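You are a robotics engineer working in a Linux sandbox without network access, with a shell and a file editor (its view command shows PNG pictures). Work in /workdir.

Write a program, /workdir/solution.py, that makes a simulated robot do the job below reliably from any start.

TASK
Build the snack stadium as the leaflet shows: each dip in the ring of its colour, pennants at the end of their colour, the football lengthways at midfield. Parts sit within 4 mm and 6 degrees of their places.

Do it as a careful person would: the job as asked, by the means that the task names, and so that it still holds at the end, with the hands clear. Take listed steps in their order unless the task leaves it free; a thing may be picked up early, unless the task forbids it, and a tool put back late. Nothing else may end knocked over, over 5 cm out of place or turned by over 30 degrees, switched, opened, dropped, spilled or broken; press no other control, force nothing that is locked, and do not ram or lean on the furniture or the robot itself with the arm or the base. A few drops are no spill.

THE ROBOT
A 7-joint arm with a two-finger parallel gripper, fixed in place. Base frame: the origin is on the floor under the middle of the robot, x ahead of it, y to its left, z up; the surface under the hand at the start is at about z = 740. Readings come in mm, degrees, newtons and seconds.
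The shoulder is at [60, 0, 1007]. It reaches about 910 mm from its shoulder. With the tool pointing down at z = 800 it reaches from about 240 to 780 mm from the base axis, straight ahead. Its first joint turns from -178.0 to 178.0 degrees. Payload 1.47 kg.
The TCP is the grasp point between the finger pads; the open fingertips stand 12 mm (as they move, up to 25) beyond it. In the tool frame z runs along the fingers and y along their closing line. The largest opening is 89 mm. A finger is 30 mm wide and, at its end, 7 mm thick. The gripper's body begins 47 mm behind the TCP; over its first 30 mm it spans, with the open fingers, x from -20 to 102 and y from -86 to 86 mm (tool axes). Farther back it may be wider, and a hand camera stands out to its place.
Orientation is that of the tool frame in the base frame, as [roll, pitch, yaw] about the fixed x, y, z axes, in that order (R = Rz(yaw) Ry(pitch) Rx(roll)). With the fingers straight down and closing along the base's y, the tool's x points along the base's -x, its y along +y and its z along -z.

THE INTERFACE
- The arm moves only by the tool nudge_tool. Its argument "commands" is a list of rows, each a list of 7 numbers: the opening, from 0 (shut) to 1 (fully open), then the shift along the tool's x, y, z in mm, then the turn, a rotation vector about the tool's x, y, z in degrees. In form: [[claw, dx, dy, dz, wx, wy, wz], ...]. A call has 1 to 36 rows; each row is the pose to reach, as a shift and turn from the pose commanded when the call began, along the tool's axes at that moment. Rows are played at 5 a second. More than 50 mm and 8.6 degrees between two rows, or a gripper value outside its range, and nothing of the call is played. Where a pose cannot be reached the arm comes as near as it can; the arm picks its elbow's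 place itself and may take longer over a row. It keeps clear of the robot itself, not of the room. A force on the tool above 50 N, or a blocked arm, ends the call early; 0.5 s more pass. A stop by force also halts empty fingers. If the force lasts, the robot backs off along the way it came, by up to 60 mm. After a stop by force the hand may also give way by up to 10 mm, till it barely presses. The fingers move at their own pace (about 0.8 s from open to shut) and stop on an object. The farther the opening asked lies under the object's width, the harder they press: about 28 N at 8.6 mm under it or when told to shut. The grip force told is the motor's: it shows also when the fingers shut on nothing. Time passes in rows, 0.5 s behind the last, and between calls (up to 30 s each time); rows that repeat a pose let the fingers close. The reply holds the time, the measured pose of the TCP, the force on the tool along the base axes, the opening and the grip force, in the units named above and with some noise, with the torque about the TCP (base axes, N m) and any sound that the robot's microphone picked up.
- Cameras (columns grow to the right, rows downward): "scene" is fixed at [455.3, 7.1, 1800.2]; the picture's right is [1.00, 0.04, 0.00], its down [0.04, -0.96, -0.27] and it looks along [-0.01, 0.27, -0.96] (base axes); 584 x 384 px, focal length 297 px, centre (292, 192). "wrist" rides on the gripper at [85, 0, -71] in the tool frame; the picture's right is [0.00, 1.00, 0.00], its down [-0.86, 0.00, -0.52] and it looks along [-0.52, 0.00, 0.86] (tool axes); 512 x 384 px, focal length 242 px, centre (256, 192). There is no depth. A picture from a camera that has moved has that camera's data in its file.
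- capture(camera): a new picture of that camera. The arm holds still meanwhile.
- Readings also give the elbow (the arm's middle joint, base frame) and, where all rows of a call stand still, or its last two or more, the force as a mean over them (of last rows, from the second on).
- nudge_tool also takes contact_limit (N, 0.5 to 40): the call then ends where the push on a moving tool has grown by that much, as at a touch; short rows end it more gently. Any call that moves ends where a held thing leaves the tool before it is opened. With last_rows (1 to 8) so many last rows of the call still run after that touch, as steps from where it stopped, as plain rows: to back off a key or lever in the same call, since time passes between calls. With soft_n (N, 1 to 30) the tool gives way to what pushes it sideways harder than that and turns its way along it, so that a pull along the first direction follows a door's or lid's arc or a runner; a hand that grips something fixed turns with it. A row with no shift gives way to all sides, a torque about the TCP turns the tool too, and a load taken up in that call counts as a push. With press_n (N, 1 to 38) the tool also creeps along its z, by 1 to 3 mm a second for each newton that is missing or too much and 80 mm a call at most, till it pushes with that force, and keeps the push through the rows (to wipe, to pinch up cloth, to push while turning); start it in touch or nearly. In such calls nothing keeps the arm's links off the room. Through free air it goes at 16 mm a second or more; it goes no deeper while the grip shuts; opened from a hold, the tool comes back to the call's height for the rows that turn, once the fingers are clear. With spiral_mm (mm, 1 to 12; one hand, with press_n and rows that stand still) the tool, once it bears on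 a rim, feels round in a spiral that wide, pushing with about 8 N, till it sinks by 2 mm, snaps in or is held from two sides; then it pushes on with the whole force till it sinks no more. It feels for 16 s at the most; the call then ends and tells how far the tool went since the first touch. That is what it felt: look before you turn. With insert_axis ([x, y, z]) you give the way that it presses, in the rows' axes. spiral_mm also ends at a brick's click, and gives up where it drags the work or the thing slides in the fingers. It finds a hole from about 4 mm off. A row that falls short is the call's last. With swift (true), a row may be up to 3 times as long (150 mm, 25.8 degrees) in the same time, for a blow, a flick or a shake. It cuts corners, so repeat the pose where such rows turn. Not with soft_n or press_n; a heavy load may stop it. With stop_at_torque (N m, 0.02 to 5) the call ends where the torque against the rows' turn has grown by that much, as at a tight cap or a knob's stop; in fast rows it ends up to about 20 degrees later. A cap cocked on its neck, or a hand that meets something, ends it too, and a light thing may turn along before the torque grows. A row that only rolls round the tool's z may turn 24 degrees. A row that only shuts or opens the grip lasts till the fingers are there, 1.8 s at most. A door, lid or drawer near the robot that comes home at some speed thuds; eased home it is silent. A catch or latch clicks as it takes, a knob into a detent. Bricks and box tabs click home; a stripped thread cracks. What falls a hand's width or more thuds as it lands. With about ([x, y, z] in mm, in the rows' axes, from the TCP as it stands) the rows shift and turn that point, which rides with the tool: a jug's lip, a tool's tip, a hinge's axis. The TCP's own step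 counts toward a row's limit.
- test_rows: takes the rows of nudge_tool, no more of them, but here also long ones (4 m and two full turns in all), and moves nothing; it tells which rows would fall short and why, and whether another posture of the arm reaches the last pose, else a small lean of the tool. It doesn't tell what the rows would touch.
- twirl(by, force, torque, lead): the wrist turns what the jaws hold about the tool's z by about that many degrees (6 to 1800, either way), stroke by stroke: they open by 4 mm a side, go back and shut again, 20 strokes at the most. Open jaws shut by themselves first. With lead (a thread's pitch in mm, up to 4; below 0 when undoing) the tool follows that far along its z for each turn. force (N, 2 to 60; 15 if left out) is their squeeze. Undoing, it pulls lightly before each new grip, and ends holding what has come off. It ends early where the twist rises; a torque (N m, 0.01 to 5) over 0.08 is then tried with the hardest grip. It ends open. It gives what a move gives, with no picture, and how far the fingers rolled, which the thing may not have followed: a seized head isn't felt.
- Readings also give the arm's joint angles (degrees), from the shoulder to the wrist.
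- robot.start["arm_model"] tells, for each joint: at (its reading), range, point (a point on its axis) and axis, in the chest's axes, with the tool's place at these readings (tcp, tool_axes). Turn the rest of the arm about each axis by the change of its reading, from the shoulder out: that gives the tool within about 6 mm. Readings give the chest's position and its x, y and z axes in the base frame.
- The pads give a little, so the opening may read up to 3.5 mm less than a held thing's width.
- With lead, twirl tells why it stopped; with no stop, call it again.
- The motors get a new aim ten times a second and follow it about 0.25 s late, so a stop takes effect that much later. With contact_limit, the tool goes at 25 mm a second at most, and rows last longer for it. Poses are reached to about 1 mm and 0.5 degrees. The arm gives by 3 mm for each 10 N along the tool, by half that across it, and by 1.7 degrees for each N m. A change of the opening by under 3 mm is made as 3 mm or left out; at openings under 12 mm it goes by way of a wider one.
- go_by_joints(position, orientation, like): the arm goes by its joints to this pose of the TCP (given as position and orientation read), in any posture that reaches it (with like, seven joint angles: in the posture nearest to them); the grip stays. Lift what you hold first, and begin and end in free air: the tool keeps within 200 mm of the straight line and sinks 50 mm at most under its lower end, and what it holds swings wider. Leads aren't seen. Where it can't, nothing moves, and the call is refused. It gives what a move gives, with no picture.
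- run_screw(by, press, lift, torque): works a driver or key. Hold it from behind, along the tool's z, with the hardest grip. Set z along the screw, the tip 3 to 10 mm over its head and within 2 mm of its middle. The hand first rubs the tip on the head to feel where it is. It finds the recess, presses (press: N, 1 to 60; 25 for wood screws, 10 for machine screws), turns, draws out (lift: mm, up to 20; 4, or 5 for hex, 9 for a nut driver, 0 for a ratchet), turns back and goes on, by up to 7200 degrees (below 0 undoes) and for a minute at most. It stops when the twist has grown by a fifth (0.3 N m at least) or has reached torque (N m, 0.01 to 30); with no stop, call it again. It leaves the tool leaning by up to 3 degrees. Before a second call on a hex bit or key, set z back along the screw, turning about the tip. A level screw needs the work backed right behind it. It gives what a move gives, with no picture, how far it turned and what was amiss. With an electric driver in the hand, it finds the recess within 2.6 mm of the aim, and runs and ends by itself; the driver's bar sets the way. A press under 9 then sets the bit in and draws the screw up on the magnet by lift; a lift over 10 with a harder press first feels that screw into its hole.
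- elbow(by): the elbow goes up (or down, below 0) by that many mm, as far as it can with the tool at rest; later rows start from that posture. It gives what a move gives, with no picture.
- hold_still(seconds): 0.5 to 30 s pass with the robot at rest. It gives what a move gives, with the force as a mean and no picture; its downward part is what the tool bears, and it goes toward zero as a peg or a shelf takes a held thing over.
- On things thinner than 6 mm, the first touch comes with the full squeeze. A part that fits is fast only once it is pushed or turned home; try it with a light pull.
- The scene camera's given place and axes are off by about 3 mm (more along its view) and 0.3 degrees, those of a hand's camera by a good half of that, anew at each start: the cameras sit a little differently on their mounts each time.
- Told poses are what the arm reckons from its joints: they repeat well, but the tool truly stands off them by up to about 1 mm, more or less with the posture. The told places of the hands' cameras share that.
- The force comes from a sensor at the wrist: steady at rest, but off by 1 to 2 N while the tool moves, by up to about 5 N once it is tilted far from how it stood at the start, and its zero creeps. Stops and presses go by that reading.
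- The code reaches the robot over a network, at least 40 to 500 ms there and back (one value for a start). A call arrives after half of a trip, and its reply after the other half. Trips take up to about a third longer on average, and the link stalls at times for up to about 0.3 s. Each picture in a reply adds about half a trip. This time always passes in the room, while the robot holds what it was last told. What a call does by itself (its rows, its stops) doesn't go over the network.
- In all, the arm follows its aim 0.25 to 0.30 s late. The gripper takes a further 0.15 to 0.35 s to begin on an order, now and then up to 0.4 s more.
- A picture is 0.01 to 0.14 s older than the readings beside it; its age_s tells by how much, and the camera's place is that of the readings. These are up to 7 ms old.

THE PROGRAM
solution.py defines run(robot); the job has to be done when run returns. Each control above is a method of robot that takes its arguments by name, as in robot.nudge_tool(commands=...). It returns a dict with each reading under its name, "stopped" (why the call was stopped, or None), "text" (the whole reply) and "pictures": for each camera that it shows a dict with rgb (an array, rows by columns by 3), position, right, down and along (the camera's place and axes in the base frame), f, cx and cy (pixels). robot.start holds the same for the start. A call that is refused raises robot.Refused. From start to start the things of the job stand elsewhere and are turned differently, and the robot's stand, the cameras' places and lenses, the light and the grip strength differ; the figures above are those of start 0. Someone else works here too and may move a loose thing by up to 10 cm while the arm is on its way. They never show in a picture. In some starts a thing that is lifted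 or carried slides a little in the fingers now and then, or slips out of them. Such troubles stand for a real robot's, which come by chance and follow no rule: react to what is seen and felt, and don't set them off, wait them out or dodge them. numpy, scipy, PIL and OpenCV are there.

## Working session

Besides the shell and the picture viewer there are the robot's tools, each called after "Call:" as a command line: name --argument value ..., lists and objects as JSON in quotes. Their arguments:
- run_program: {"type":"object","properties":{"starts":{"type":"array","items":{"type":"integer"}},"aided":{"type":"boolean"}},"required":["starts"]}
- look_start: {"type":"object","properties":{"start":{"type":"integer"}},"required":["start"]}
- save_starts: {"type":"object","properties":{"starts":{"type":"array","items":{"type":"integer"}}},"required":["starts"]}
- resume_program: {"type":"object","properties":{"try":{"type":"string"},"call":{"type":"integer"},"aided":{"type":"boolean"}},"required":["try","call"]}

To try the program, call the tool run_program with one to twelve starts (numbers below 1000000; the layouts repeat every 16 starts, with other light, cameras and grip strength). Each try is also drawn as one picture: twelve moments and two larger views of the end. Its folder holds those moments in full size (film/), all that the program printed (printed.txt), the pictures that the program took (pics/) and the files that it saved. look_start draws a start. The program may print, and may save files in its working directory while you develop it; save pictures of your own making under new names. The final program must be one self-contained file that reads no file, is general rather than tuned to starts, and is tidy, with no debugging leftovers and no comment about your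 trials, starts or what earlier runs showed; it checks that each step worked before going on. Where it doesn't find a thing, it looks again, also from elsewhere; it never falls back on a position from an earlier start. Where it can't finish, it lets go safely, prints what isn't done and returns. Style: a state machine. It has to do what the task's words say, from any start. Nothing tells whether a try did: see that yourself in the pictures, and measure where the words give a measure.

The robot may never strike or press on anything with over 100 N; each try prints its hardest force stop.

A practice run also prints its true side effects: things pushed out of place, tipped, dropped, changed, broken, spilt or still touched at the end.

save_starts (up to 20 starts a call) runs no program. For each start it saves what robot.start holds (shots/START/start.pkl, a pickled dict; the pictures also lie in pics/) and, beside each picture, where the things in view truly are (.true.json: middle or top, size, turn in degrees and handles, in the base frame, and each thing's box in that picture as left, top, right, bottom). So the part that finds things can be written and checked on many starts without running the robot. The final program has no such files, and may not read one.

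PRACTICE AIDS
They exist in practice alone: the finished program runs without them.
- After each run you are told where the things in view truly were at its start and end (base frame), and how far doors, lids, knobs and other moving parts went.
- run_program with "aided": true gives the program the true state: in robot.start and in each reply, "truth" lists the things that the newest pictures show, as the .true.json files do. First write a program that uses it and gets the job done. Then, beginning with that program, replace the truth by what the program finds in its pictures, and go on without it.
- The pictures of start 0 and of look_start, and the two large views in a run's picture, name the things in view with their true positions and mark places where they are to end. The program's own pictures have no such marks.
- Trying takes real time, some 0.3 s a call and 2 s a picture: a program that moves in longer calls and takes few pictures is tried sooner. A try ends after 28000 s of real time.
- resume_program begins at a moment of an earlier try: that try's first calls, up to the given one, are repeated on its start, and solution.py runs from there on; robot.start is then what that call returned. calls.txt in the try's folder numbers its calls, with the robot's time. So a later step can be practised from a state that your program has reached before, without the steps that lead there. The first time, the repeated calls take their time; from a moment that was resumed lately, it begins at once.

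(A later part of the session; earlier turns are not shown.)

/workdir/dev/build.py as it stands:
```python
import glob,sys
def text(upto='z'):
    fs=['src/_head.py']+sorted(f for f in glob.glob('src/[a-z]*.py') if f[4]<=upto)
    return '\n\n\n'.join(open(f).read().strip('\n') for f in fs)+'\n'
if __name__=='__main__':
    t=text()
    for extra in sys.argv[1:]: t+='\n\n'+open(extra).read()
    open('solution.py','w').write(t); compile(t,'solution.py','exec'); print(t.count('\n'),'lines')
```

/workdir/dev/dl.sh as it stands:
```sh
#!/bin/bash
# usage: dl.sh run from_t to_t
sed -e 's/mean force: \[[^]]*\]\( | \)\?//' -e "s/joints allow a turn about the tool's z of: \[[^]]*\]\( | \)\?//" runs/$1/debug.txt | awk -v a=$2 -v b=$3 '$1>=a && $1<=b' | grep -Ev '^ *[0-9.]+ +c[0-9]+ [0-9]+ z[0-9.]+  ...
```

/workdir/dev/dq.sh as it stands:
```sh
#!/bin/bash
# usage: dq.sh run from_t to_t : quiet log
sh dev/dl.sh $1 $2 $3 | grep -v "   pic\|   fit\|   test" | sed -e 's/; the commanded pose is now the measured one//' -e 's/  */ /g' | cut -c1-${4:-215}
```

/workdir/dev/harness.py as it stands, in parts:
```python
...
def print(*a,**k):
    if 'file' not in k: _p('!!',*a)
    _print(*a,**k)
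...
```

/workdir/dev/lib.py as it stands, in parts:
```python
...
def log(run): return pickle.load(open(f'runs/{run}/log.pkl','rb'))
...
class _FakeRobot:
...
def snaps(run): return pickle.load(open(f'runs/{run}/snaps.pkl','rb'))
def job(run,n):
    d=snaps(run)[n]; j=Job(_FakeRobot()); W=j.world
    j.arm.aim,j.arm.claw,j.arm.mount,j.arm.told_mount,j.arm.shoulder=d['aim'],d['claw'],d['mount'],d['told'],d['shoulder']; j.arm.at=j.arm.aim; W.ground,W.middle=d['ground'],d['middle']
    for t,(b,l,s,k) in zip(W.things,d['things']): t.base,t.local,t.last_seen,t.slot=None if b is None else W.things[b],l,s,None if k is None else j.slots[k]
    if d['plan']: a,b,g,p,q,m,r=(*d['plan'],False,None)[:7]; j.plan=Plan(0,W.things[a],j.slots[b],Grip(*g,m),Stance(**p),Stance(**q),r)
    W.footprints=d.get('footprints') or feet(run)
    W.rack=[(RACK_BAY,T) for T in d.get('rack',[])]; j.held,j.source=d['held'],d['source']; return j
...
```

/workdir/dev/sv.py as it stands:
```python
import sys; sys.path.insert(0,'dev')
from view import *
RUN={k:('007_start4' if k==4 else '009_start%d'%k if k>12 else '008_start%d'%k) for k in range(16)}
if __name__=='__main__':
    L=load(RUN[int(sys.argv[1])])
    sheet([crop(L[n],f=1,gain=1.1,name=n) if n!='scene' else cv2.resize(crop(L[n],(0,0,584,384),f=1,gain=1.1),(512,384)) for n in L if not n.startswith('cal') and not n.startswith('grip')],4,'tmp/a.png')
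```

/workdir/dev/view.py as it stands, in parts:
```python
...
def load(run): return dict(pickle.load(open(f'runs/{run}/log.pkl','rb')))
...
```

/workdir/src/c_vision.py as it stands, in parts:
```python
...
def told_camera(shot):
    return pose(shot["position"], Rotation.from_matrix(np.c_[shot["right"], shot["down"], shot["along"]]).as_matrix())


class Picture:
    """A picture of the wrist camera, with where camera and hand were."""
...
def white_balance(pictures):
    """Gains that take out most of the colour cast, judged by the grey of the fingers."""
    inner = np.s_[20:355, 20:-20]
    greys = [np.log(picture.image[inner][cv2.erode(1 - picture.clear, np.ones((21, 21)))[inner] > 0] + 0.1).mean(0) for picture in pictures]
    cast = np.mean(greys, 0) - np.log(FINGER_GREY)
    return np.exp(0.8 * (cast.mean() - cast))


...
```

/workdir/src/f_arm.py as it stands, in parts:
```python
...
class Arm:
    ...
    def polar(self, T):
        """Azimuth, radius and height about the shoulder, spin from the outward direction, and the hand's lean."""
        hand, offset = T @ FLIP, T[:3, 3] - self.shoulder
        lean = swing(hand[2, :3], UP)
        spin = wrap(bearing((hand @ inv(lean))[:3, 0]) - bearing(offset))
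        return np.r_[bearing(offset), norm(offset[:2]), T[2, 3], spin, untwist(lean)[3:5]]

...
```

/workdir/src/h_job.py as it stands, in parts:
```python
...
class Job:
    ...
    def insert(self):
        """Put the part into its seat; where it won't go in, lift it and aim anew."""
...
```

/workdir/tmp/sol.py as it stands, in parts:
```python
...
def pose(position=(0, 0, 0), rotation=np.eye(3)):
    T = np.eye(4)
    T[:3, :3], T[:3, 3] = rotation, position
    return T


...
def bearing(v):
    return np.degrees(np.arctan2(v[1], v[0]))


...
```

```bash
cd /workdir && cat > tmp/w1.py <<'E'
import sys,glob; sys.path.insert(0,'dev')
from lib import *
for d in sorted(glob.glob('shots/*'),key=lambda s:int(s[6:])):
    n=int(d[6:])
    if n<5000 and n>3: continue
    st=pickle.load(open(d+'/start.pkl','rb')); c=st['pictures']['wrist']
    T=pose(st['position'],Rotation.from_euler('xyz',st['orientation'],degrees=True).as_matrix())
    p=Picture(c,told_camera(c),T,89,np.ones(3)); g=white_balance([p])
    m=np.zeros((384,512),bool); m[20:355,20:-20]=cv2.erode(1-p.clear,np.ones((21,21)))[20:355,20:-20]>0
    raw=c['rgb'].astype(np.float32); noise=np.median(abs(raw-cv2.blur(raw,(5,5)))[m])*1.48
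    G=cv2.cvtColor(p.image,cv2.COLOR_RGB2GRAY); e1=np.hypot(cv2.Sobel(G,-1,1,0),cv2.Sobel(G,-1,0,1)); G2=cv2.GaussianBlur(G,(0,0),1.5); e2=np.hypot(cv2.Sobel(G2,-1,1,0),cv2.Sobel(G2,-1,0,1))
    k=(e2>np.percentile(e2,98.5))&(e1>=cv2.dilate(e1,np.ones((3,3)))*.9); r=np.median(e1[k]/e2[k]); sig=1.5/np.sqrt(r*r-1)
    print(n,'f %.0f'%c['f'],'gains',g,'grey %.0f'%np.exp(np.log(p.image[m]+.1).mean()),'median %.0f'%np.median(G),'sat %.2f'%(raw.max(2)>250).mean(),'noise %.1f blur %.2f'%(noise,sig))
E
python tmp/w1.py
```

```text
0 f 242 gains [0.95 1.   1.06] grey 23 median 96 sat 0.00 noise 2.5 blur 1.03
1 f 242 gains [1. 1. 1.] grey 25 median 101 sat 0.00 noise 2.6 blur 1.16
2 f 242 gains [1.02 1.   0.98] grey 22 median 118 sat 0.00 noise 2.0 blur 0.82
3 f 242 gains [1.01 0.99 1.  ] grey 24 median 122 sat 0.01 noise 1.4 blur 1.05
5000 f 242 gains [0.95 0.98 1.07] grey 24 median 113 sat 0.00 noise 2.0 blur 0.99
5001 f 242 gains [1.01 0.99 1.01] grey 22 median 112 sat 0.00 noise 1.9 blur 0.88
5002 f 242 gains [0.95 0.99 1.07] grey 24 median 118 sat 0.00 noise 1.7 blur 0.92
5003 f 242 gains [0.92 0.99 1.1 ] grey 19 median 88 sat 0.00 noise 1.7 blur 0.81
5004 f 242 gains [1.01 0.98 1.02] grey 26 median 108 sat 0.00 noise 1.5 blur 0.90
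5005 f 242 gains [0.88 1.   1.14] grey 24 median 112 sat 0.04 noise 3.7 blur 0.82
5006 f 242 gains [0.99 0.99 1.03] grey 23 median 112 sat 0.00 noise 2.5 blur 0.95
5007 f 242 gains [1.01 0.99 1.  ] grey 38 median 136 sat 0.00 noise 2.1 blur 0.77
5008 f 242 gains [0.92 0.98 1.11] grey 19 median 113 sat 0.01 noise 1.2 blur 0.98
5009 f 242 gains [1.   0.99 1.01] grey 35 median 139 sat 0.02 noise 3.3 blur 0.99
5010 f 242 gains [0.95 0.98 1.08] grey 27 median 122 sat 0.00 noise 3.5 blur 0.92
5011 f 242 gains [0.9  0.98 1.14] grey 19 median 81 sat 0.00 noise 1.5 blur 0.90
5012 f 242 gains [0.99 1.   1.01] grey 27 median 112 sat 0.00 noise 2.2 blur 1.08
5013 f 242 gains [0.99 1.   1.01] grey 24 median 106 sat 0.03 noise 1.4 blur 0.87
5014 f 242 gains [0.98 0.96 1.06] grey 20 median 89 sat 0.00 noise 2.0 blur 0.95
5015 f 242 gains [0.95 0.99 1.06] grey 21 median 92 sat 0.00 noise 2.2 blur 0.78
5016 f 242 gains [0.92 1.   1.09] grey 27 median 141 sat 0.01 noise 2.2 blur 0.92
5017 f 242 gains [1.   0.97 1.03] grey 26 median 106 sat 0.00 noise 1.2 blur 1.18
5018 f 242 gains [0.98 0.99 1.04] grey 23 median 120 sat 0.00 noise 1.6 blur 1.00
5019 f 242 gains [0.92 0.99 1.09] grey 28 median 109 sat 0.01 noise 3.2 blur 0.98
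```

Call:
run_program --starts '[31,34,35,36,37,38]' --aided true

```text
start 31: the program ran to its end; ended at 1088 s after 526 calls; force stops 0; side effects: none; picture: runs/047_start31/film.png
truly, at the start (base frame, mm): stadium field middle [425.0, 90.0, 761.0], turned -90.0 degrees; corner tower middle [626.0, 303.0, 778.0], turned -103.0 degrees; corner tower middle [447.0, 311.0, 778.0], turned -86.0 degrees; corner tower middle [616.0, 189.0, 778.0], turned 162.0 degrees; long stadium wall middle [484.0, 385.0, 777.0], turned 1.0 degrees; long stadium wall middle [483.0, 425.0, 777.0], turned 1.0 degrees; short stadium wall middle [483.0, 465.0, 777.0], turned 1.0 degrees; short stadium wall middle [482.0, 505.0, 777.0], turned 1.0 degrees; salsa dip middle [408.0, -150.0, 758.0], turned -163.0 degrees; guacamole dip middle [289.0, -141.0, 758.0], turned -73.0 degrees; queso dip middle [385.0, -235.0, 758.0], turned -76.0 degrees; sour cream dip middle [277.0, -262.0, 758.0], turned -92.0 degrees; goal post middle [253.0, 21.0, 792.0], turned 159.0 degrees; goal post middle [642.0, 27.0, 792.0], turned 118.0 degrees; scoreboard middle [496.0, -158.0, 767.0], turned -93.0 degrees; blue pennant middle [595.0, -160.0, 791.0], turned -5.0 degrees
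truly, at the end (base frame, mm): stadium field middle [425.0, 90.0, 761.0], turned -90.0 degrees; corner tower middle [315.0, 240.0, 789.0], turned -90.0 degrees; corner tower middle [535.0, -60.0, 789.0], turned -89.0 degrees; corner tower middle [315.0, -60.0, 789.0], turned -89.0 degrees; corner tower middle [535.0, 240.0, 789.0], turned 180.0 degrees; long stadium wall middle [315.0, 90.0, 781.0], turned 90.0 degrees; long stadium wall middle [534.0, 89.0, 781.0], turned 90.0 degrees; short stadium wall middle [426.0, -59.0, 781.0], turned 0.0 degrees; short stadium wall middle [424.0, 240.0, 781.0], turned 0.0 degrees; salsa dip middle [500.0, 152.0, 770.0], turned -130.0 degrees; guacamole dip middle [500.0, 28.0, 770.0], turned -42.0 degrees; queso dip middle [351.0, 153.0, 770.0], turned 0.0 degrees; sour cream dip middle [351.0, 28.0, 770.0], turned -46.0 degrees; goal post middle [425.0, 203.0, 804.0], turned 90.0 degrees; goal post middle [425.0, -23.0, 804.0], turned 90.0 degrees; scoreboard middle [535.0, 90.0, 823.0], turned -90.0 degrees
The snack stadium is built.

start 34: the program ran to its end; ended at 1333 s after 668 calls; force stops 0; side effects: none; picture: runs/047_start34/film.png
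truly, at the start (base frame, mm): stadium field middle [378.0, 293.0, 761.0], turned -45.0 degrees; corner tower middle [114.0, 342.0, 778.0], turned -26.0 degrees; corner tower middle [186.0, 409.0, 778.0], turned -151.0 degrees; corner tower middle [322.0, 619.0, 778.0], turned 30.0 degrees; corner tower middle [391.0, 576.0, 778.0], turned 78.0 degrees; long stadium wall middle [169.0, 474.0, 777.0], turned 46.0 degrees; long stadium wall middle [140.0, 502.0, 777.0], turned 46.0 degrees; short stadium wall middle [112.0, 530.0, 777.0], turned 46.0 degrees; short stadium wall middle [83.0, 558.0, 777.0], turned 46.0 degrees; salsa dip middle [528.0, 123.0, 758.0], turned -40.0 degrees; guacamole dip middle [444.0, 42.0, 758.0], turned -32.0 degrees; queso dip middle [599.0, 84.0, 758.0], turned -53.0 degrees; sour cream dip middle [524.0, -14.0, 758.0], turned -19.0 degrees; goal post middle [599.0, 215.0, 792.0], turned 154.0 degrees; goal post middle [584.0, 373.0, 792.0], turned 4.0 degrees; scoreboard middle [782.0, 156.0, 767.0], turned -48.0 degrees
truly, at the end (base frame, mm): stadium field middle [378.0, 294.0, 761.0], turned -45.0 degrees; corner tower middle [194.0, 322.0, 789.0], turned -135.0 degrees; corner tower middle [350.0, 477.0, 789.0], turned 135.0 degrees; corner tower middle [407.0, 110.0, 789.0], turned 47.0 degrees; corner tower middle [562.0, 265.0, 789.0], turned 45.0 degrees; long stadium wall middle [300.0, 216.0, 781.0], turned -45.0 degrees; long stadium wall middle [456.0, 371.0, 781.0], turned -45.0 degrees; short stadium wall middle [272.0, 399.0, 781.0], turned 45.0 degrees; short stadium wall middle [483.0, 187.0, 781.0], turned 45.0 degrees; salsa dip middle [388.0, 390.0, 770.0], turned 5.0 degrees; guacamole dip middle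 [476.0, 303.0, 770.0], turned -1.0 degrees; queso dip middle [283.0, 285.0, 770.0], turned 10.0 degrees; sour cream dip middle [370.0, 198.0, 770.0], turned 10.0 degrees; goal post middle [458.0, 214.0, 804.0], turned 136.0 degrees; goal post middle [298.0, 373.0, 804.0], turned -45.0 degrees; scoreboard middle [456.0, 371.0, 823.0], turned -45.0 degrees
Interrupted in CARRY: stopped in row 14: the held thing left the tool; the commanded pose is now the measured one
The snack stadium is built.

start 35: the program ran to its end; ended at 1137 s after 565 calls; force stops 0; side effects: none; picture: runs/047_start35/film.png
truly, at the start (base frame, mm): stadium field middle [343.0, 400.0, 761.0], turned -45.0 degrees; corner tower middle [87.0, 438.0, 778.0], turned -43.0 degrees; corner tower middle [169.0, 546.0, 778.0], turned -145.0 degrees; corner tower middle [128.0, 483.0, 778.0], turned 111.0 degrees; corner tower middle [222.0, 590.0, 778.0], turned -7.0 degrees; long stadium wall middle [151.0, 636.0, 777.0], turned 43.0 degrees; long stadium wall middle [124.0, 666.0, 777.0], turned 43.0 degrees; short stadium wall middle [97.0, 695.0, 777.0], turned 43.0 degrees; short stadium wall middle [70.0, 725.0, 777.0], turned 43.0 degrees; salsa dip middle [477.0, 202.0, 758.0], turned -45.0 degrees; guacamole dip middle [417.0, 154.0, 758.0], turned 160.0 degrees; queso dip middle [528.0, 151.0, 758.0], turned -46.0 degrees; sour cream dip middle [460.0, 90.0, 758.0], turned 51.0 degrees; goal post middle [526.0, 461.0, 792.0], turned 32.0 degrees; goal post middle [598.0, 335.0, 792.0], turned -59.0 degrees; scoreboard middle [533.0, 246.0, 767.0], turned -30.0 degrees
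truly, at the end (base frame, mm): stadium field middle [343.0, 400.0, 761.0], turned -45.0 degrees; corner tower middle [527.0, 372.0, 789.0], turned -45.0 degrees; corner tower middle [371.0, 216.0, 789.0], turned -134.0 degrees; corner tower middle [159.0, 428.0, 789.0], turned 44.0 degrees; corner tower middle [315.0, 584.0, 789.0], turned -45.0 degrees; long stadium wall middle [265.0, 322.0, 781.0], turned 135.0 degrees; long stadium wall middle [421.0, 477.0, 781.0], turned 135.0 degrees; short stadium wall middle [448.0, 294.0, 781.0], turned 45.0 degrees; short stadium wall middle [237.0, 505.0, 781.0], turned 45.0 degrees; salsa dip middle [352.0, 496.0, 770.0], turned -12.0 degrees; guacamole dip middle [440.0, 408.0, 770.0], turned -163.0 degrees; queso dip middle [248.0, 392.0, 770.0], turned 68.0 degrees; sour cream dip middle [334.0, 303.0, 770.0], turned 116.0 degrees; goal post middle [263.0, 479.0, 804.0], turned -45.0 degrees; goal post middle [423.0, 319.0, 804.0], turned -45.0 degrees; scoreboard middle [420.0, 478.0, 823.0], turned 135.0 degrees
The snack stadium is built.

start 36: the program ran to its end; ended at 28 s after 57 calls; force stops 0; side effects: none; picture: runs/047_start36/film.png
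truly, at the start (base frame, mm): stadium field middle [427.0, -68.0, 761.0], turned -89.0 degrees; corner tower middle [304.0, 145.0, 778.0], turned -96.0 degrees; corner tower middle [598.0, 215.0, 778.0], turned -97.0 degrees; corner tower middle [428.0, 189.0, 778.0], turned -147.0 degrees; corner tower middle [617.0, -38.0, 778.0], turned -159.0 degrees; long stadium wall middle [417.0, 249.0, 777.0], turned 0.0 degrees; long stadium wall middle [417.0, 289.0, 777.0], turned 0.0 degrees; short stadium wall middle [417.0, 329.0, 777.0], turned 0.0 degrees; short stadium wall middle [417.0, 369.0, 777.0], turned 0.0 degrees; salsa dip middle [436.0, -287.0, 758.0], turned -92.0 degrees; guacamole dip middle [319.0, -289.0, 758.0], turned 93.0 degrees; queso dip middle [383.0, -360.0, 758.0], turned -92.0 degrees; sour cream dip middle [292.0, -372.0, 758.0], turned 10.0 degrees; goal post middle [628.0, -376.0, 792.0], turned -146.0 degrees; goal post middle [600.0, -252.0, 792.0], turned 156.0 degrees; scoreboard middle [449.0, -391.0, 767.0], turned -85.0 degrees
truly, at the end (base frame, mm): stadium field middle [427.0, -68.0, 761.0], turned -89.0 degrees; corner tower middle [304.0, 145.0, 778.0], turned -96.0 degrees; corner tower middle [598.0, 215.0, 778.0], turned -97.0 degrees; corner tower middle [428.0, 189.0, 778.0], turned -147.0 degrees; corner tower middle [617.0, -38.0, 778.0], turned -159.0 degrees; long stadium wall middle [417.0, 249.0, 777.0], turned 0.0 degrees; long stadium wall middle [417.0, 289.0, 777.0], turned 0.0 degrees; short stadium wall middle [417.0, 329.0, 777.0], turned 0.0 degrees; short stadium wall middle [417.0, 369.0, 777.0], turned 0.0 degrees; salsa dip middle [436.0, -287.0, 758.0], turned -92.0 degrees; guacamole dip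 middle [319.0, -289.0, 758.0], turned 93.0 degrees; queso dip middle [383.0, -360.0, 758.0], turned -92.0 degrees; sour cream dip middle [292.0, -372.0, 758.0], turned 10.0 degrees; goal post middle [628.0, -376.0, 792.0], turned -146.0 degrees; goal post middle [600.0, -252.0, 792.0], turned 156.0 degrees; scoreboard middle [449.0, -391.0, 767.0], turned -85.0 degrees
  return _methods._mean(a, axis=axis, dtype=dtype,
  ret = ret.dtype.type(ret / rcount)
Interrupted in SURVEY: 'float' object is not subscriptable
Interrupted in SURVEY: 'float' object is not subscriptable
Interrupted in SURVEY: 'float' object is not subscriptable
Interrupted in SURVEY: 'float' object is not subscriptable
Not done: the red dip at (-62, 74) on the board
Not done: the green dip at (62, 74) on the board
Not done: the yellow dip at (-62, -74) on the board
Not done: the white dip at (62, -74) on the board
Not done: the goal post at (-113, 0) on the board
Not done: the goal post at (113, 0) on the board
Not done: the football at (0, 0) on the board
Not done: the tower at (-150, 110) on the board
Not done: the tower at (150, 110) on the board
Not done: the tower at (150, -110) on the board
Not done: the tower at (-150, -110) on the board
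Not done: the long wall at (0, 110) on the board
Not done: the long wall at (0, -110) on the board
Not done: the short wall at (150, 0) on the board
Not done: the short wall at (-150, 0) on the board
Not done: the scoreboard at (0, 110) on the board
Not done: the blue pennant at (-150, 110) on the board
Not done: the orange pennant at (150, 110) on the board
Not done: the orange pennant at (150, -110) on the board
Not done: the blue pennant at (-150, -110) on the board

start 37: the program ran to its end; ended at 1237 s after 523 calls; force stops 0; side effects: none; picture: runs/047_start37/film.png
truly, at the start (base frame, mm): stadium field middle [308.0, 364.0, 761.0], turned -45.0 degrees; corner tower middle [44.0, 457.0, 778.0], turned 93.0 degrees; corner tower middle [115.0, 489.0, 778.0], turned -43.0 degrees; corner tower middle [220.0, 574.0, 778.0], turned 120.0 degrees; corner tower middle [345.0, 587.0, 778.0], turned -77.0 degrees; long stadium wall middle [143.0, 632.0, 777.0], turned 43.0 degrees; long stadium wall middle [116.0, 661.0, 777.0], turned 43.0 degrees; short stadium wall middle [89.0, 690.0, 777.0], turned 43.0 degrees; short stadium wall middle [61.0, 719.0, 777.0], turned 43.0 degrees; salsa dip middle [458.0, 193.0, 758.0], turned 21.0 degrees; guacamole dip middle [381.0, 133.0, 758.0], turned -35.0 degrees; queso dip middle [558.0, 133.0, 758.0], turned 38.0 degrees; sour cream dip middle [495.0, 82.0, 758.0], turned -75.0 degrees; goal post middle [449.0, 485.0, 792.0], turned 10.0 degrees; goal post middle [569.0, 371.0, 792.0], turned 137.0 degrees; scoreboard middle [655.0, 80.0, 767.0], turned -30.0 degrees
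truly, at the end (base frame, mm): stadium field middle [308.0, 364.0, 761.0], turned -45.0 degrees; corner tower middle [336.0, 180.0, 789.0], turned 44.0 degrees; corner tower middle [491.0, 336.0, 789.0], turned -44.0 degrees; corner tower middle [280.0, 548.0, 789.0], turned 135.0 degrees; corner tower middle [124.0, 392.0, 789.0], turned -47.0 degrees; long stadium wall middle [230.0, 286.0, 781.0], turned 135.0 degrees; long stadium wall middle [386.0, 442.0, 781.0], turned 135.0 degrees; short stadium wall middle [202.0, 470.0, 781.0], turned 45.0 degrees; short stadium wall middle [414.0, 257.0, 781.0], turned 45.0 degrees; salsa dip middle [317.0, 460.0, 770.0], turned 65.0 degrees; guacamole dip middle [404.0, 374.0, 770.0], turned 38.0 degrees; queso dip middle [212.0, 356.0, 770.0], turned 95.0 degrees; sour cream dip middle [300.0, 268.0, 770.0], turned -33.0 degrees; goal post middle [228.0, 444.0, 804.0], turned -45.0 degrees; goal post middle [388.0, 284.0, 804.0], turned 135.0 degrees; scoreboard middle [385.0, 442.0, 823.0], turned 135.0 degrees
The snack stadium is built.

start 38: the program ran to its end; ended at 1986 s after 948 calls; force stops 0; side effects: none; picture: runs/047_start38/film.png
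truly, at the start (base frame, mm): stadium field middle [449.0, 364.0, 761.0], turned -45.0 degrees; corner tower middle [54.0, 574.0, 778.0], turned 52.0 degrees; corner tower middle [257.0, 483.0, 778.0], turned 130.0 degrees; corner tower middle [494.0, 610.0, 778.0], turned 171.0 degrees; corner tower middle [330.0, 554.0, 778.0], turned 1.0 degrees; long stadium wall middle [256.0, 572.0, 777.0], turned 42.0 degrees; long stadium wall middle [229.0, 601.0, 777.0], turned 42.0 degrees; short stadium wall middle [202.0, 631.0, 777.0], turned 42.0 degrees; short stadium wall middle [175.0, 660.0, 777.0], turned 42.0 degrees; salsa dip middle [602.0, 172.0, 758.0], turned -44.0 degrees; guacamole dip middle [456.0, 92.0, 758.0], turned -74.0 degrees; queso dip middle [642.0, 99.0, 758.0], turned -32.0 degrees; sour cream dip middle [548.0, 65.0, 758.0], turned -49.0 degrees; goal post middle [831.0, 299.0, 792.0], turned 158.0 degrees; goal post middle [679.0, 306.0, 792.0], turned 136.0 degrees; scoreboard middle [665.0, 186.0, 767.0], turned -46.0 degrees
truly, at the end (base frame, mm): stadium field middle [449.0, 364.0, 761.0], turned -45.0 degrees; corner tower middle [477.0, 180.0, 789.0], turned 45.0 degrees; corner tower middle [265.0, 393.0, 789.0], turned 134.0 degrees; corner tower middle [633.0, 336.0, 789.0], turned 135.0 degrees; corner tower middle [421.0, 548.0, 789.0], turned -45.0 degrees; long stadium wall middle [371.0, 286.0, 781.0], turned -45.0 degrees; long stadium wall middle [527.0, 442.0, 781.0], turned -45.0 degrees; short stadium wall middle [343.0, 470.0, 781.0], turned 45.0 degrees; short stadium wall middle [555.0, 258.0, 781.0], turned 45.0 degrees; salsa dip middle [459.0, 460.0, 770.0], turned -48.0 degrees; guacamole dip middle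 [545.0, 373.0, 770.0], turned -47.0 degrees; queso dip middle [354.0, 356.0, 770.0], turned -5.0 degrees; sour cream dip middle [441.0, 268.0, 770.0], turned -22.0 degrees; goal post middle [529.0, 284.0, 804.0], turned 135.0 degrees; goal post middle [369.0, 444.0, 804.0], turned 135.0 degrees; scoreboard middle [526.0, 443.0, 823.0], turned -45.0 degrees
Interrupted in CARRY: stopped in row 15: the held thing left the tool; the commanded pose is now the measured one
Not done: the blue pennant at (-150, 110) on the board
```

```bash
cd /workdir; head -14 runs/047_start36/debug.txt | cut -c1-260; grep -c "test:" runs/047_start3*/debug.txt; cat dev/ds.sh; grep -n "Interrupted" runs/047_start38/debug.txt; python tmp/sum.py 047
```

```text
   0.0 SURVEY call 0
   1.4    test: would fall short: row 17, 18, 19, 20, 21, 22, 23, 24, 25, 26, 27, 28, 29, 30, 31, 32, 33, 34, 35, 36 (row 17: the arm would meet the robot's body; short by 13.0 mm and 16.0 degrees; another posture of
   1.4    test: would fall short: row 17, 18, 19, 20, 21, 22, 23, 24, 25, 26, 27, 28, 29, 30, 31, 32, 33, 34, 35, 36 (row 17: the arm would meet the robot's body; short by 2.0 mm and 10.0 degrees; another posture of 
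   1.4    test: would fall short: row 15, 16, 17, 18, 19, 20, 21, 22, 23, 24, 25, 26, 27, 28, 29, 30, 31, 32, 33, 34 (row 15: the arm would meet the robot's body; short by 4.0 mm and 3.0 degrees; another posture of t
   1.4    test: would fall short: row 13, 14, 15, 16, 17, 18, 19, 20, 21, 22, 23, 24, 25, 26, 27, 28 (row 13: the arm would meet the robot's body; short by 21.0 mm and 8.0 degrees; another posture of the arm reaches 
   1.4    test: would fall short: row 11, 12, 13, 14, 15, 16, 17, 18, 19, 20, 21, 22, 23, 24, 25, 26, 27 (row 11: joint 7 at its end (1 is at the shoulder); short by 21.0 mm and 5.0 degrees; another posture of the ar
   1.4    test: would fall short: row 13, 14, 15, 16, 17, 18, 19, 20, 21, 22, 23, 24, 25, 26, 27, 28, 29, 30, 31, 32 (row 13: joint 7 at its end (1 is at the shoulder); short by 14.0 mm and 6.0 degrees; another postu
   1.4    test: would fall short: row 14, 15, 16, 17, 18, 19, 20, 21, 22, 23, 24, 25, 26, 27, 28, 29, 30, 31, 32, 33, 34, 35 (row 14: the arm would meet the robot's body; short by 6.0 mm and 4.0 degrees; another post
   1.4    test: would fall short: row 14, 15, 16, 17, 18, 19, 20, 21, 22, 23, 24, 25, 26, 27, 28, 29, 30, 31, 32, 33, 34, 35, 36 (row 14: joint 7 at its end (1 is at the shoulder); short by 3.0 mm and 3.0 degrees; an
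   1.4    test: would fall short: row 15, 16, 17, 18, 19, 20, 21, 22, 23, 24, 25, 26, 27, 28, 29, 30, 31, 32, 33, 34, 35, 36 (row 15: the arm would meet the robot's body; short by 8.0 mm and 12.0 degrees; another pos
   1.4    test: would fall short: row 14, 15, 16, 17, 18, 19, 20, 21, 22, 23, 24, 25, 26, 27, 28, 29, 30, 31, 32, 33, 34, 35, 36 (row 14: the arm would meet the robot's body; short by 4.0 mm and 4.0 degrees; another 
   1.4    test: would fall short: row 15, 16, 17, 18, 19, 20, 21, 22, 23, 24, 25, 26, 27, 28, 29, 30, 31, 32, 33, 34, 35, 36 (row 15: joint 7 at its end (1 is at the shoulder); short by 20.0 mm and 15.0 degrees; anot
   1.4 !! CRASH Traceback (most recent call last):
  File "solution.py", line 2201, in g
runs/047_start31/debug.txt:0
runs/047_start34/debug.txt:0
runs/047_start35/debug.txt:0
runs/047_start36/debug.txt:44
runs/047_start37/debug.txt:0
runs/047_start38/debug.txt:0
#!/bin/bash
# usage: ds.sh run t0 t1 [width]: plans, hunts and troubles only
sh dev/dq.sh $1 $2 $3 ${4:-200} | grep " the .* at (\|hunt\|!!\|placed\|lost\|UNWIND" | sed -e 's/ on the board//' -e 's/ grip .* open/ open/' -e 's/ cpu [0-9.]*//'
469: 723.9 !! Interrupted in CARRY: stopped in row 15: the held thing left the tool; the commanded pose is now the measured one
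== 047_start31 1088.1 !! The snack stadium is built.
   inserts 20 spirals 0 final (1.9, 0.8)
== 047_start34 1333.0 !! The snack stadium is built.
   scoreboard at (0, 110) |  843.3 !! Interrupted in CARRY: stopped in row 14: the held thing left the tool; the commanded pose is now the measured one
   scoreboard at (0, 110) |  848.9 SEARCH call 409
   orange pennant at (150, 110) | 1127.6 placed orange pennant [-2.4 -0.68 -2.66 0.26 0.19 0.44] BAD
   orange pennant at (150, 110) | 1187.9 held s0.56 n151 [ 0.05 -0.19 -0.34 0.04 0.09 -1.15] SLID [ 0. -0. -3.3 0. 0. 0. ]
   inserts 22 spirals 0 final (2.4, 0.5)
== 047_start35 1137.3 !! The snack stadium is built.
   football at (0, 0) |  371.9 held s0.91 n37 [-0.17 0.08 0.23 -0. 0.01 0.22] SLID [ 0.17 0.03 -0.25 0. 0.05 -0.17]
   inserts 20 spirals 0 final (1.6, 0.2)
== 047_start36   27.6 !! Not done: the blue pennant at (-150, -110) on the 
    |  1.4 !! CRASH Traceback (most recent call last):
    |  1.4 !! Interrupted in SURVEY: 'float' object is not subscriptable
    |  6.3 SURVEY call 14
    |  7.8 !! CRASH Traceback (most recent call last):
    |  7.8 !! Interrupted in SURVEY: 'float' object is not subscriptable
    |  12.9 SURVEY call 28
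    |  14.5 !! CRASH Traceback (most recent call last):
    |  14.5 !! Interrupted in SURVEY: 'float' object is not subscriptable
    |  19.5 SURVEY call 42
    |  21.1 !! CRASH Traceback (most recent call last):
    |  21.1 !! Interrupted in SURVEY: 'float' object is not subscriptable
   inserts 0 spirals 0 final 0
== 047_start37 1236.5 !! The snack stadium is built.
   orange pennant at (150, 110) | 1144.9 held s0.38 n152 [ 0.21 -0.06 -0. 0.01 0.03 0.33] SLID [ 0. 0. -12.95 0. 0. 0. ]
   inserts 20 spirals 0 final (1.6, 2.7)
   true in hand: pic 133 t 1185.7 blue pennant [21.6 -0.6 -0.3] tilt 0 vs 0.2
   true in hand: pic 134 t 1190.1 blue pennant [22.1  0.4 -0.6] tilt 0 vs 0.2
== 047_start38 1985.5 !! Not done: the blue pennant at (-150, 110) on the b
   yellow dip at (-62, -74) |  188.4 SEARCH call 93
   long wall at (0, 110) |  723.9 !! Interrupted in CARRY: stopped in row 15: the held thing left the tool; the commanded pose is now the measured one
   long wall at (0, 110) |  729.5 SEARCH call 372
   long wall at (0, 110) |  826.2 held s0.68 n134 [ 0.06 -0.12 -0.22 -0.02 0.2 0.21] SLID [-0.03 0.31 0.24 0.22 -0.02 0.58]
   long wall at (0, 110) |  889.1 SEARCH call 451
   long wall at (0, 110) |  970.2 SEARCH call 486
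   long wall at (0, 110) | 1049.3 SEARCH call 521
   long wall at (0, 110) | 1128.2 SEARCH call 556
   long wall at (0, 110) | 1207.8 SEARCH call 591
   long wall at (0, 110) | 1286.3 SEARCH call 626
   long wall at (0, 110) | 1372.2 SEARCH call 663
   long wall at (0, 110) | 1452.1 SEARCH call 698
   blue pennant at (-150, 110) | 1902.8 placed blue pennant [-0.99 1.04 -2.71 -0.06 0.04 -0.05] BAD
   inserts 20 spirals 0 final 0
   true in hand: pic 116 t 826.2 long wall [-0.2 -0.2 -1.1] tilt 84 vs 89.9
   true in hand: pic 117 t 828.3 long wall [ 0.3 -0.2 -1.2] tilt 84 vs 89.7
```

View /workdir/runs/047_start38/film.png

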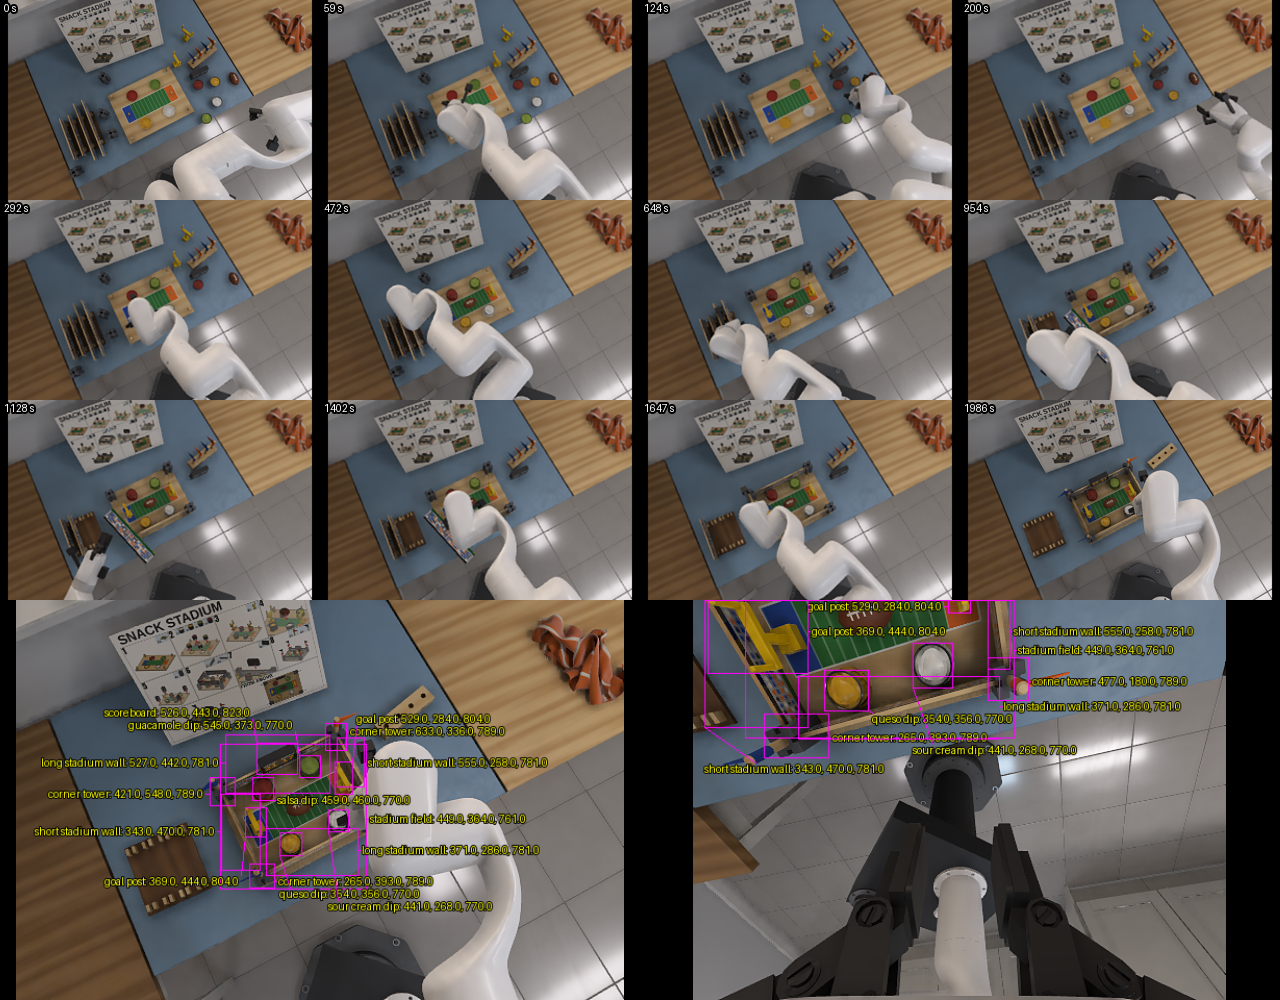

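```bash
cd /workdir && sh dev/ds.sh 047_start38 720 2000 170 | cut -c1-190; sh dev/dq.sh 047_start38 1880 1990 150 | head -60
```

```text
 723.9 !! Interrupted in CARRY: stopped in row 15: the held thing left the tool
 755.9 hunt long wall 70 pics 5 [300.7 593. 756.5] u[-0.25 0.97 0.03] marks [ 1.9 -1.98] [([303.0, 592.0, 764.0], 69)]
 755.9 lost []
 790.5 hunt long wall 25 pics 5 [301.5 593.3 762.8] u[-0.21 0.94 0.27] marks [ 2.3 -2.69] [([303.0, 592.0, 764.0], 69)]
 790.5 the long wall at (0, 110) cost 33.1 open 78/78 at [ 1.53 -18.51 29. ] w 58 REST [295. 388. 831.] u[-0.89 0.45 0. ] back 0 
 865.8 hunt long wall 25 pics 5 [264.4 416.9 806.8] u[-0.36 0.2 0.91] marks [ 0.25 -0.48] []
 865.8 the long wall at (0, 110) cost 6.4 open 26/26 at [31.5 -0. 65.13] w 6 back 8 0 pick [ 66. 497. 839. 2. -25. -20.] place [ 
 919.3 hunt long wall 70 pics 5 [271.2 400.1 830.3] u[-0.88 0.48 -0.03] marks [ 2.66 -2.62] [([271.0, 400.0, 830.0], 90)]
 919.3 lost []
 953.6 hunt long wall 25 pics 5 [271.6 399.9 830.3] u[-0.88 0.48 -0.06] marks [ 2.48 -2.5 ] [([271.0, 400.0, 830.0], 90)]
 953.6 the long wall at (0, 110) cost 20.9 open 26/26 at [31.5 -0. 65.13] w 6 back 32 0 pick [ 66. 486. 828. 19. -93. 2.] place 
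 999.9 hunt long wall 70 pics 5 [271.5 399.8 830.2] u[-0.88 0.48 -0.04] marks [ 2.52 -2.52] [([271.0, 400.0, 830.0], 90)]
 999.9 lost []
1034.6 hunt long wall 25 pics 5 [271.6 399.9 830.5] u[-0.88 0.48 -0.06] marks [ 2.46 -2.48] [([271.0, 400.0, 830.0], 90)]
1034.6 the long wall at (0, 110) cost 21.0 open 26/26 at [31.5 -0. 65.13] w 6 back 32 0 pick [ 66. 486. 828. 19. -93. 2.] place 
1079.0 hunt long wall 70 pics 5 [271.5 399.8 830.3] u[-0.88 0.48 -0.04] marks [ 2.52 -2.52] [([271.0, 400.0, 830.0], 90)]
1079.0 lost []
1112.1 hunt long wall 25 pics 5 [271.5 399.8 830.6] u[-0.88 0.48 -0.06] marks [ 2.44 -2.45] [([271.0, 400.0, 830.0], 90)]
1112.1 the long wall at (0, 110) cost 21.0 open 26/26 at [31.5 -0. 65.13] w 6 back 32 0 pick [ 66. 486. 828. 19. -93. 2.] place 
1157.8 hunt long wall 70 pics 5 [271.4 400. 830.1] u[-0.88 0.48 -0.03] marks [ 2.55 -2.57] [([271.0, 400.0, 830.0], 90)]
1157.8 lost []
1191.8 hunt long wall 25 pics 5 [271.7 400.1 830.6] u[-0.88 0.48 -0.05] marks [ 2.47 -2.49] [([271.0, 400.0, 830.0], 90)]
1191.8 the long wall at (0, 110) cost 20.7 open 26/26 at [31.5 -0. 65.13] w 6 back 32 0 pick [ 66. 486. 828. 19. -93. 2.] place 
1237.3 hunt long wall 70 pics 5 [271.5 399.6 830.5] u[-0.88 0.48 -0.04] marks [ 2.5 -2.5] [([271.0, 400.0, 830.0], 90)]
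1237.3 lost []
1271.3 hunt long wall 25 pics 5 [271.7 399.7 830.9] u[-0.88 0.48 -0.07] marks [ 2.39 -2.39] [([271.0, 400.0, 830.0], 90)]
1271.3 the long wall at (0, 110) cost 21.1 open 26/26 at [31.5 -0. 65.13] w 6 back 32 0 pick [ 66. 486. 828. 19. -93. 3.] place 
1316.0 hunt long wall 70 pics 5 [271.7 399.7 830.4] u[-0.88 0.48 -0.04] marks [ 2.49 -2.48] [([271.0, 400.0, 830.0], 90)]
1316.0 lost []
1350.4 hunt long wall 25 pics 5 [271.6 400. 830.5] u[-0.88 0.48 -0.05] marks [ 2.47 -2.51] [([271.0, 400.0, 830.0], 90)]
1350.4 UNWIND call 658 [138 -14 -60 113 -18 75 -79]
1362.8 the long wall at (0, 110) cost 20.6 open 26/26 at [31.5 -0. 65.13] w 6 back 32 0 pick [ 66. 486. 829. 18. -92. 2.] place 
1402.2 hunt long wall 70 pics 5 [271.5 400.1 829.9] u[-0.88 0.48 -0.03] marks [ 2.58 -2.6 ] [([271.0, 400.0, 830.0], 90)]
1402.2 lost []
1435.8 hunt long wall 25 pics 5 [271.7 400. 830.6] u[-0.88 0.48 -0.05] marks [ 2.47 -2.48] [([271.0, 400.0, 830.0], 90)]
1435.8 the long wall at (0, 110) cost 20.7 open 26/26 at [31.5 -0. 65.13] w 6 back 32 0 pick [ 66. 486. 829. 18. -93. 2.] place 
1481.8 hunt long wall 70 pics 5 [271.6 399.6 830.5] u[-0.88 0.48 -0.04] marks [ 2.52 -2.51] [([271.0, 400.0, 830.0], 90)]
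1481.8 lost []
1516.4 hunt long wall 25 pics 5 [271.5 400. 830.3] u[-0.88 0.48 -0.05] marks [ 2.48 -2.51] [([271.0, 400.0, 830.0], 90)]
1516.4 the long wall at (0, 110) cost 20.8 open 26/26 at [31.5 -0. 65.13] w 6 back 32 0 pick [ 66. 486. 828. 18. -93. 2.] place 
1597.4 placed long wall [-0.53 -0.73 0.02 0.01 -0.01 -0.04] OK
1597.4 the short wall at (-150, 0) cost 7.5 open 26/26 at [11.89 -0. 57.59] w 6 back 0 0 pick [ 77. 656. 806. -34. 0. -15.] place
1660.1 placed short wall [-0.27 -0.74 -0.01 0. 0.02 -0.15] OK
1660.1 the short wall at (150, 0) cost 7.2 open 26/26 at [11.89 -0. 61.59] w 6 back 0 0 pick [ 80. 679. 810. -37. 0. -15.] place 
1724.6 placed short wall [ 0.3 0.42 0.05 -0.01 0.03 0.05] OK
1724.6 the scoreboard at (0, 110) cost 7.3 open 31/42 at [-6.88 -0. 53.83] w 22 back 0 0 pick [ 18. 629. 794. -64. -0. -35.] plac
1766.5 placed scoreboard [-0.62 -0.22 -0.03 0. -0.01 0.09] OK
1766.5 the blue pennant at (-150, -110) cost 2.8 open 26/32 at [-2.08 -0. 78.82] w 12 back 0 0 pick [ 19. 681. 825. 39. 0. -10.] 
1811.3 placed blue pennant [-1.86 -0.66 0.03 -0.08 -0.02 -0.47] OK
1811.3 the orange pennant at (150, -110) cost 3.4 open 26/32 at [-4.1 -0. 78.28] w 12 back 0 0 pick [ 16. 707. 824. 41. 0. -20.] 
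1857.6 placed orange pennant [-1.3 0.52 0.05 0.1 -0.05 -0.1 ] OK
1857.6 the blue pennant at (-150, 110) cost 4.1 open 26/32 at [-5.63 -0. 77.6 ] w 12 back 0 0 pick [ 14. 734. 823. 43. 0. -28.] p
1902.8 placed blue pennant [-0.99 1.04 -2.71 -0.06 0.04 -0.05] BAD
1928.6 hunt blue pennant 25 pics 5 [388. 492.2 750.7] u[-0.44 -0.9 0.06] marks [0.] []
1928.6 the orange pennant at (150, 110) cost 2.9 open 32/32 at [-6.88 -0. 76.83] w 12 back 0 0 pick [ 12. 763. 822. 46. 0. -35.] 
1977.0 placed orange pennant [-0.84 -0.03 0.05 0.02 -0.03 -0.86] OK
1977.0 UNWIND call 945 [ 57 40 -23 73 -22 67 93]
1985.5 !! Not done: the blue pennant at (-150, 110)
1885.5 ALIGN call 895
1885.5 held s0.36 n158 [-0.32 0.41 -0.46 -0.04 0.04 -0.46] 
1888.7 held s0.35 n155 [-0.35 0.4 -0.43 -0.02 0.02 -0.8 ] 
1888.7 INSERT call 899
1890.7 c900 6 [ 0.7 -0.43 29.08 -0.21 -0.08 -0.12] F[-0.36 -0.78 -1.5 ] M[ 0.14 -0.17 0.11] w11.6 g22 
1893.3 c901 10 pr4.5so1.9 [-0.16 -0.16 5.48 -0.21 -0.08 -0.12] F[-0.92 -1.2 -1.3 ] M[ 0.16 -0.19 0.13] w11.6 g22 
1895.8 c902 9 pr6.5so1.9 [-0.09 -0.33 -2.43 0.14 0.02 -0.13] F[-1.7 -0.56 6.1 ] M[ 0.23 -0.21 0.15] w11.6 g22 
1898.0 c903 8 pr1.5so1.9 [-0.23 0. -2.43 -0.04 0.02 -0.12] F[-1.2 -0.91 2.6 ] M[ 0.18 -0.19 0.13] w11.6 g22 
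1898.0 RELEASE call 903 [ 21 47 39 79 1 59 -86]
1899.8 c904 4 z877.2 F[1.3, 0.2, -1.2] M[0.03, 0.27, 0.11] w32.9 g0 
1902.8 c905 12 z947.6 F[1.1, 0.3, -1.2] M[0.01, 0.23, 0.11] w32.9 g0 
1902.8 VERIFY call 905
1902.8 placed blue pennant [-0.99 1.04 -2.71 -0.06 0.04 -0.05] BAD
1902.8 CHOOSE call 906 [ 21 43 40 74 2 67 -83]
1902.8 EXAMINE call 906
1928.6 hunt blue pennant 25 pics 5 [388. 492.2 750.7] u[-0.44 -0.9 0.06] marks [0.] cpu 5 []
1928.6 CHOOSE call 922 [ 44 40 16 58 -5 82 100]
1928.6 the orange pennant at (150, 110) on the board cost 2.9 grip 2.4 pick 0.2 place 0.3 open 32/32 at [-6.88 -0. 76.83] w 12 back 0 0 pick [ 12. 763
1928.6 APPROACH call 923
1949.1 GRASP call 931
1951.3 c932 4 z822.8 F[1.2, 0.3, -1.5] M[0.07, 0.11, 0.16] w12.0 g22 
1953.2 c933 5 co5 z853.0 F[1.1, 0.0, -1.5] M[0.09, 0.1, 0.14] w12.0 g22 
1953.2 CARRY call 933
1959.5 ALIGN call 934
1959.5 held s0.77 n155 [ 0.03 -0.06 -0.18 0.03 -0.06 1.55] 
1962.8 held s0.73 n156 [ 0.06 0.08 -0.2 -0.03 -0.04 1.25] 
1962.8 INSERT call 938
1965.0 c939 6 [-0.73 0.67 29.08 0.21 0.38 -0.02] F[ 0.7 0.99 -1. ] M[-0.15 0.01 -0.04] w12.0 g22 
1967.6 c940 10 pr5.0so2.2 [-0.36 -0.06 2.48 0.13 0.38 -0.08] F[ 0.49 1.06 -1.4 ] M[-0.17 -0.04 -0.07] w12.0 g22 
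1969.8 c941 8 pr7.0so2.2 [-0.09 0.78 -2.4 0.13 0.18 -0.18] F[ 0.42 -0.43 6.6 ] M[-0.24 -0.09 -0.05] w12.0 g22 
1972.0 c942 8 pr2.0so2.2 [-0.23 0.5 -2.41 0.13 0.28 -0.18] F[0.84 1.13 2.8 ] M[-0.12 -0.09 -0.03] w12.0 g22 
1972.0 RELEASE call 942 [ 57 44 -23 79 -22 59 97]
1974.0 c943 4 z876.5 F[1.4, 0.1, -1.4] M[-0.11, 0.1, -0.06] w31.5 g0 
1977.0 c944 12 z947.9 F[1.3, 0.4, -1.4] M[-0.15, 0.1, -0.07] w31.5 g0 
1977.0 VERIFY call 944
1977.0 placed orange pennant [-0.84 -0.03 0.05 0.02 -0.03 -0.86] OK
1977.0 CHOOSE call 945 [ 57 40 -23 73 -22 67 93]
1977.0 UNWIND call 945 [ 57 40 -23 73 -22 67 93]
1983.8 CHOOSE call 947 [ 32 -15 0 114 0 81 0]
1983.8 FINISH call 947
1985.5 !! Not done: the blue pennant at (-150, 110) on the board
```

```bash
cd /workdir && head -8 runs/047_start36/calls.txt | cut -c1-300; grep -m1 "test:" runs/047_start36/debug.txt; grep -m3 "CHOOSE\|UNWIND" runs/047_start36/debug.txt; python - <<'E'
import sys; sys.path.insert(0,'dev')
from lib import *
import glob
for r in sorted(glob.glob('runs/04[57]*')):
    S=snaps(r[5:]); d=S[min(S)]; j=job(r[5:],min(S)) if 0 else Job(__import__('lib')._FakeRobot()); j.arm.shoulder=d['shoulder']; print(r,j.arm.polar(d['aim']).round(),bearing(d['middle']-d['shoulder']).round())
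for d in sorted(glob.glob('shots/50*')):
    st=pickle.load(open(d+'/start.pkl','rb')); j=Job(type('R',(),dict(start=st))); print(d,j.arm.polar(j.arm.aim).round(),bearing(j.world.middle-j.arm.shoulder).round(),np.round(st['joint angles']))
E
```

```text
1 1.4 s nudge_tool
2 1.7 s test_rows
3 1.9 s test_rows
4 2.1 s test_rows
5 2.2 s test_rows
6 2.4 s test_rows
7 2.6 s test_rows
8 2.8 s test_rows
   1.4    test: would fall short: row 17, 18, 19, 20, 21, 22, 23, 24, 25, 26, 27, 28, 29, 30, 31, 32, 33, 34, 35, 36 (row 17: the arm would meet the robot's body; short by 13.0 mm and 16.0 degrees; another posture of
   6.3 CHOOSE call 14 [  78  -47  -55  121  -36   91 -147]
  12.9 CHOOSE call 28 [  78  -47  -55  121  -36   91 -147]
  19.5 CHOOSE call 42 [  78  -47  -55  121  -36   91 -147]
runs/045_start25 [  40.  415. 1070.  140.    0.    0.] -8.0
runs/045_start29 [  43.  489. 1065.  137.    0.    0.] 38.0
runs/045_start30 [  14.  403. 1036.  166.    0.    0.] 42.0
runs/045_start31 [ -18.  404. 1001. -162.   -0.   -0.] -3.0
runs/045_start32 [  30.  410. 1072.  150.   -0.    0.] 34.0
runs/045_start33 [  22.  379. 1066.  158.   -0.   -0.] 42.0
runs/047_start31 [ -18.  404. 1001. -162.   -0.   -0.] -3.0
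runs/047_start34 [  20.  344. 1080.  160.    0.    0.] 35.0
runs/047_start35 [  42.  488. 1009.  138.    0.    0.] 43.0
runs/047_start36 [  -1.  376. 1050. -179.    0.    0.] -15.0
runs/047_start37 [  24.  307. 1066.  156.   -0.    0.] 52.0
runs/047_start38 [ -10.  404. 1039. -170.    0.   -0.] 37.0
shots/5000 [  25.  394. 1069.  155.   -0.    0.] 39.0 [  70.  -22.  -37.  117.  -13.   81. -143.]
shots/5001 [ -30.  410. 1035. -150.   -0.   -0.] 2.0 [-42. -14.  10. 120.   3.  74. 147.]
shots/5002 [ 46. 430. 986. 134.   0.   0.] 55.0 [  44.   -8.    2.  123.    0.   66. -134.]
shots/5003 [  46.  460. 1079.  134.    0.    0.] 41.0 [  45.   -4.    1.  103.    0.   81. -134.]
shots/5004 [  -2.  366. 1079. -178.    0.    0.] 51.0 [  76.  -47.  -51.  118.  -35.   95. -148.]
shots/5005 [  56.  426. 1075.  124.    0.    0.] 37.0 [  54.  -10.    1.  110.    0.   80. -124.]
shots/5006 [  65.  469. 1020.  115.   -0.    0.] 52.0 [  65.   -2.    0.  110.    0.   72. -115.]
shots/5007 [  26.  337. 1083.  154.   -0.    0.] 10.0 [  65.  -32.  -28.  123.  -15.   86. -138.]
shots/5008 [  41.  487. 1016.  139.    0.    0.] 38.0 [  38.    2.    3.  107.   -0.   71. -139.]
shots/5009 [  68.  401. 1007.  112.    0.    0.] 38.0 [  65.  -14.    3.  125.    1.   69. -112.]
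shots/5010 [  16.  405. 1013.  164.    0.    0.] 34.0 [  88.  -32.  -59.  122.  -28.   77. -140.]
shots/5011 [ 76. 417. 985. 104.   0.   0.] 42.0 [  75.  -10.    1.  125.    0.   65. -104.]
shots/5012 [ -30.  394. 1050. -150.   -0.    0.] -12.0 [-36. -17.   6. 120.   2.  76. 149.]
shots/5013 [  84.  402. 1036.   96.    0.    0.] 42.0 [ 83. -15.   1. 121.   0.  74. -96.]
shots/5014 [  84.  450. 1008.   96.   -0.    0.] 37.0 [ 81.  -5.   3. 116.   0.  69. -96.]
shots/5015 [  22.  330. 1060.  158.   -0.    0.] 10.0 [  62.  -35.  -30.  128.  -17.   83. -141.]
shots/5016 [   1.  403. 1034.  178.   -0.    0.] 34.0 [  88.  -48.  -61.  118.  -41.   90. -142.]
shots/5017 [  39.  486. 1052.  141.   -0.    0.] -11.0 [  37.    1.    2.  102.    0.   77. -141.]
shots/5018 [  49.  443. 1037.  131.    0.    0.] 47.0 [  47.   -7.    2.  113.    0.   74. -131.]
shots/5019 [  54.  391. 1020.  126.    0.    0.] 37.0 [  54.  -17.    0.  125.    0.   71. -126.]
```

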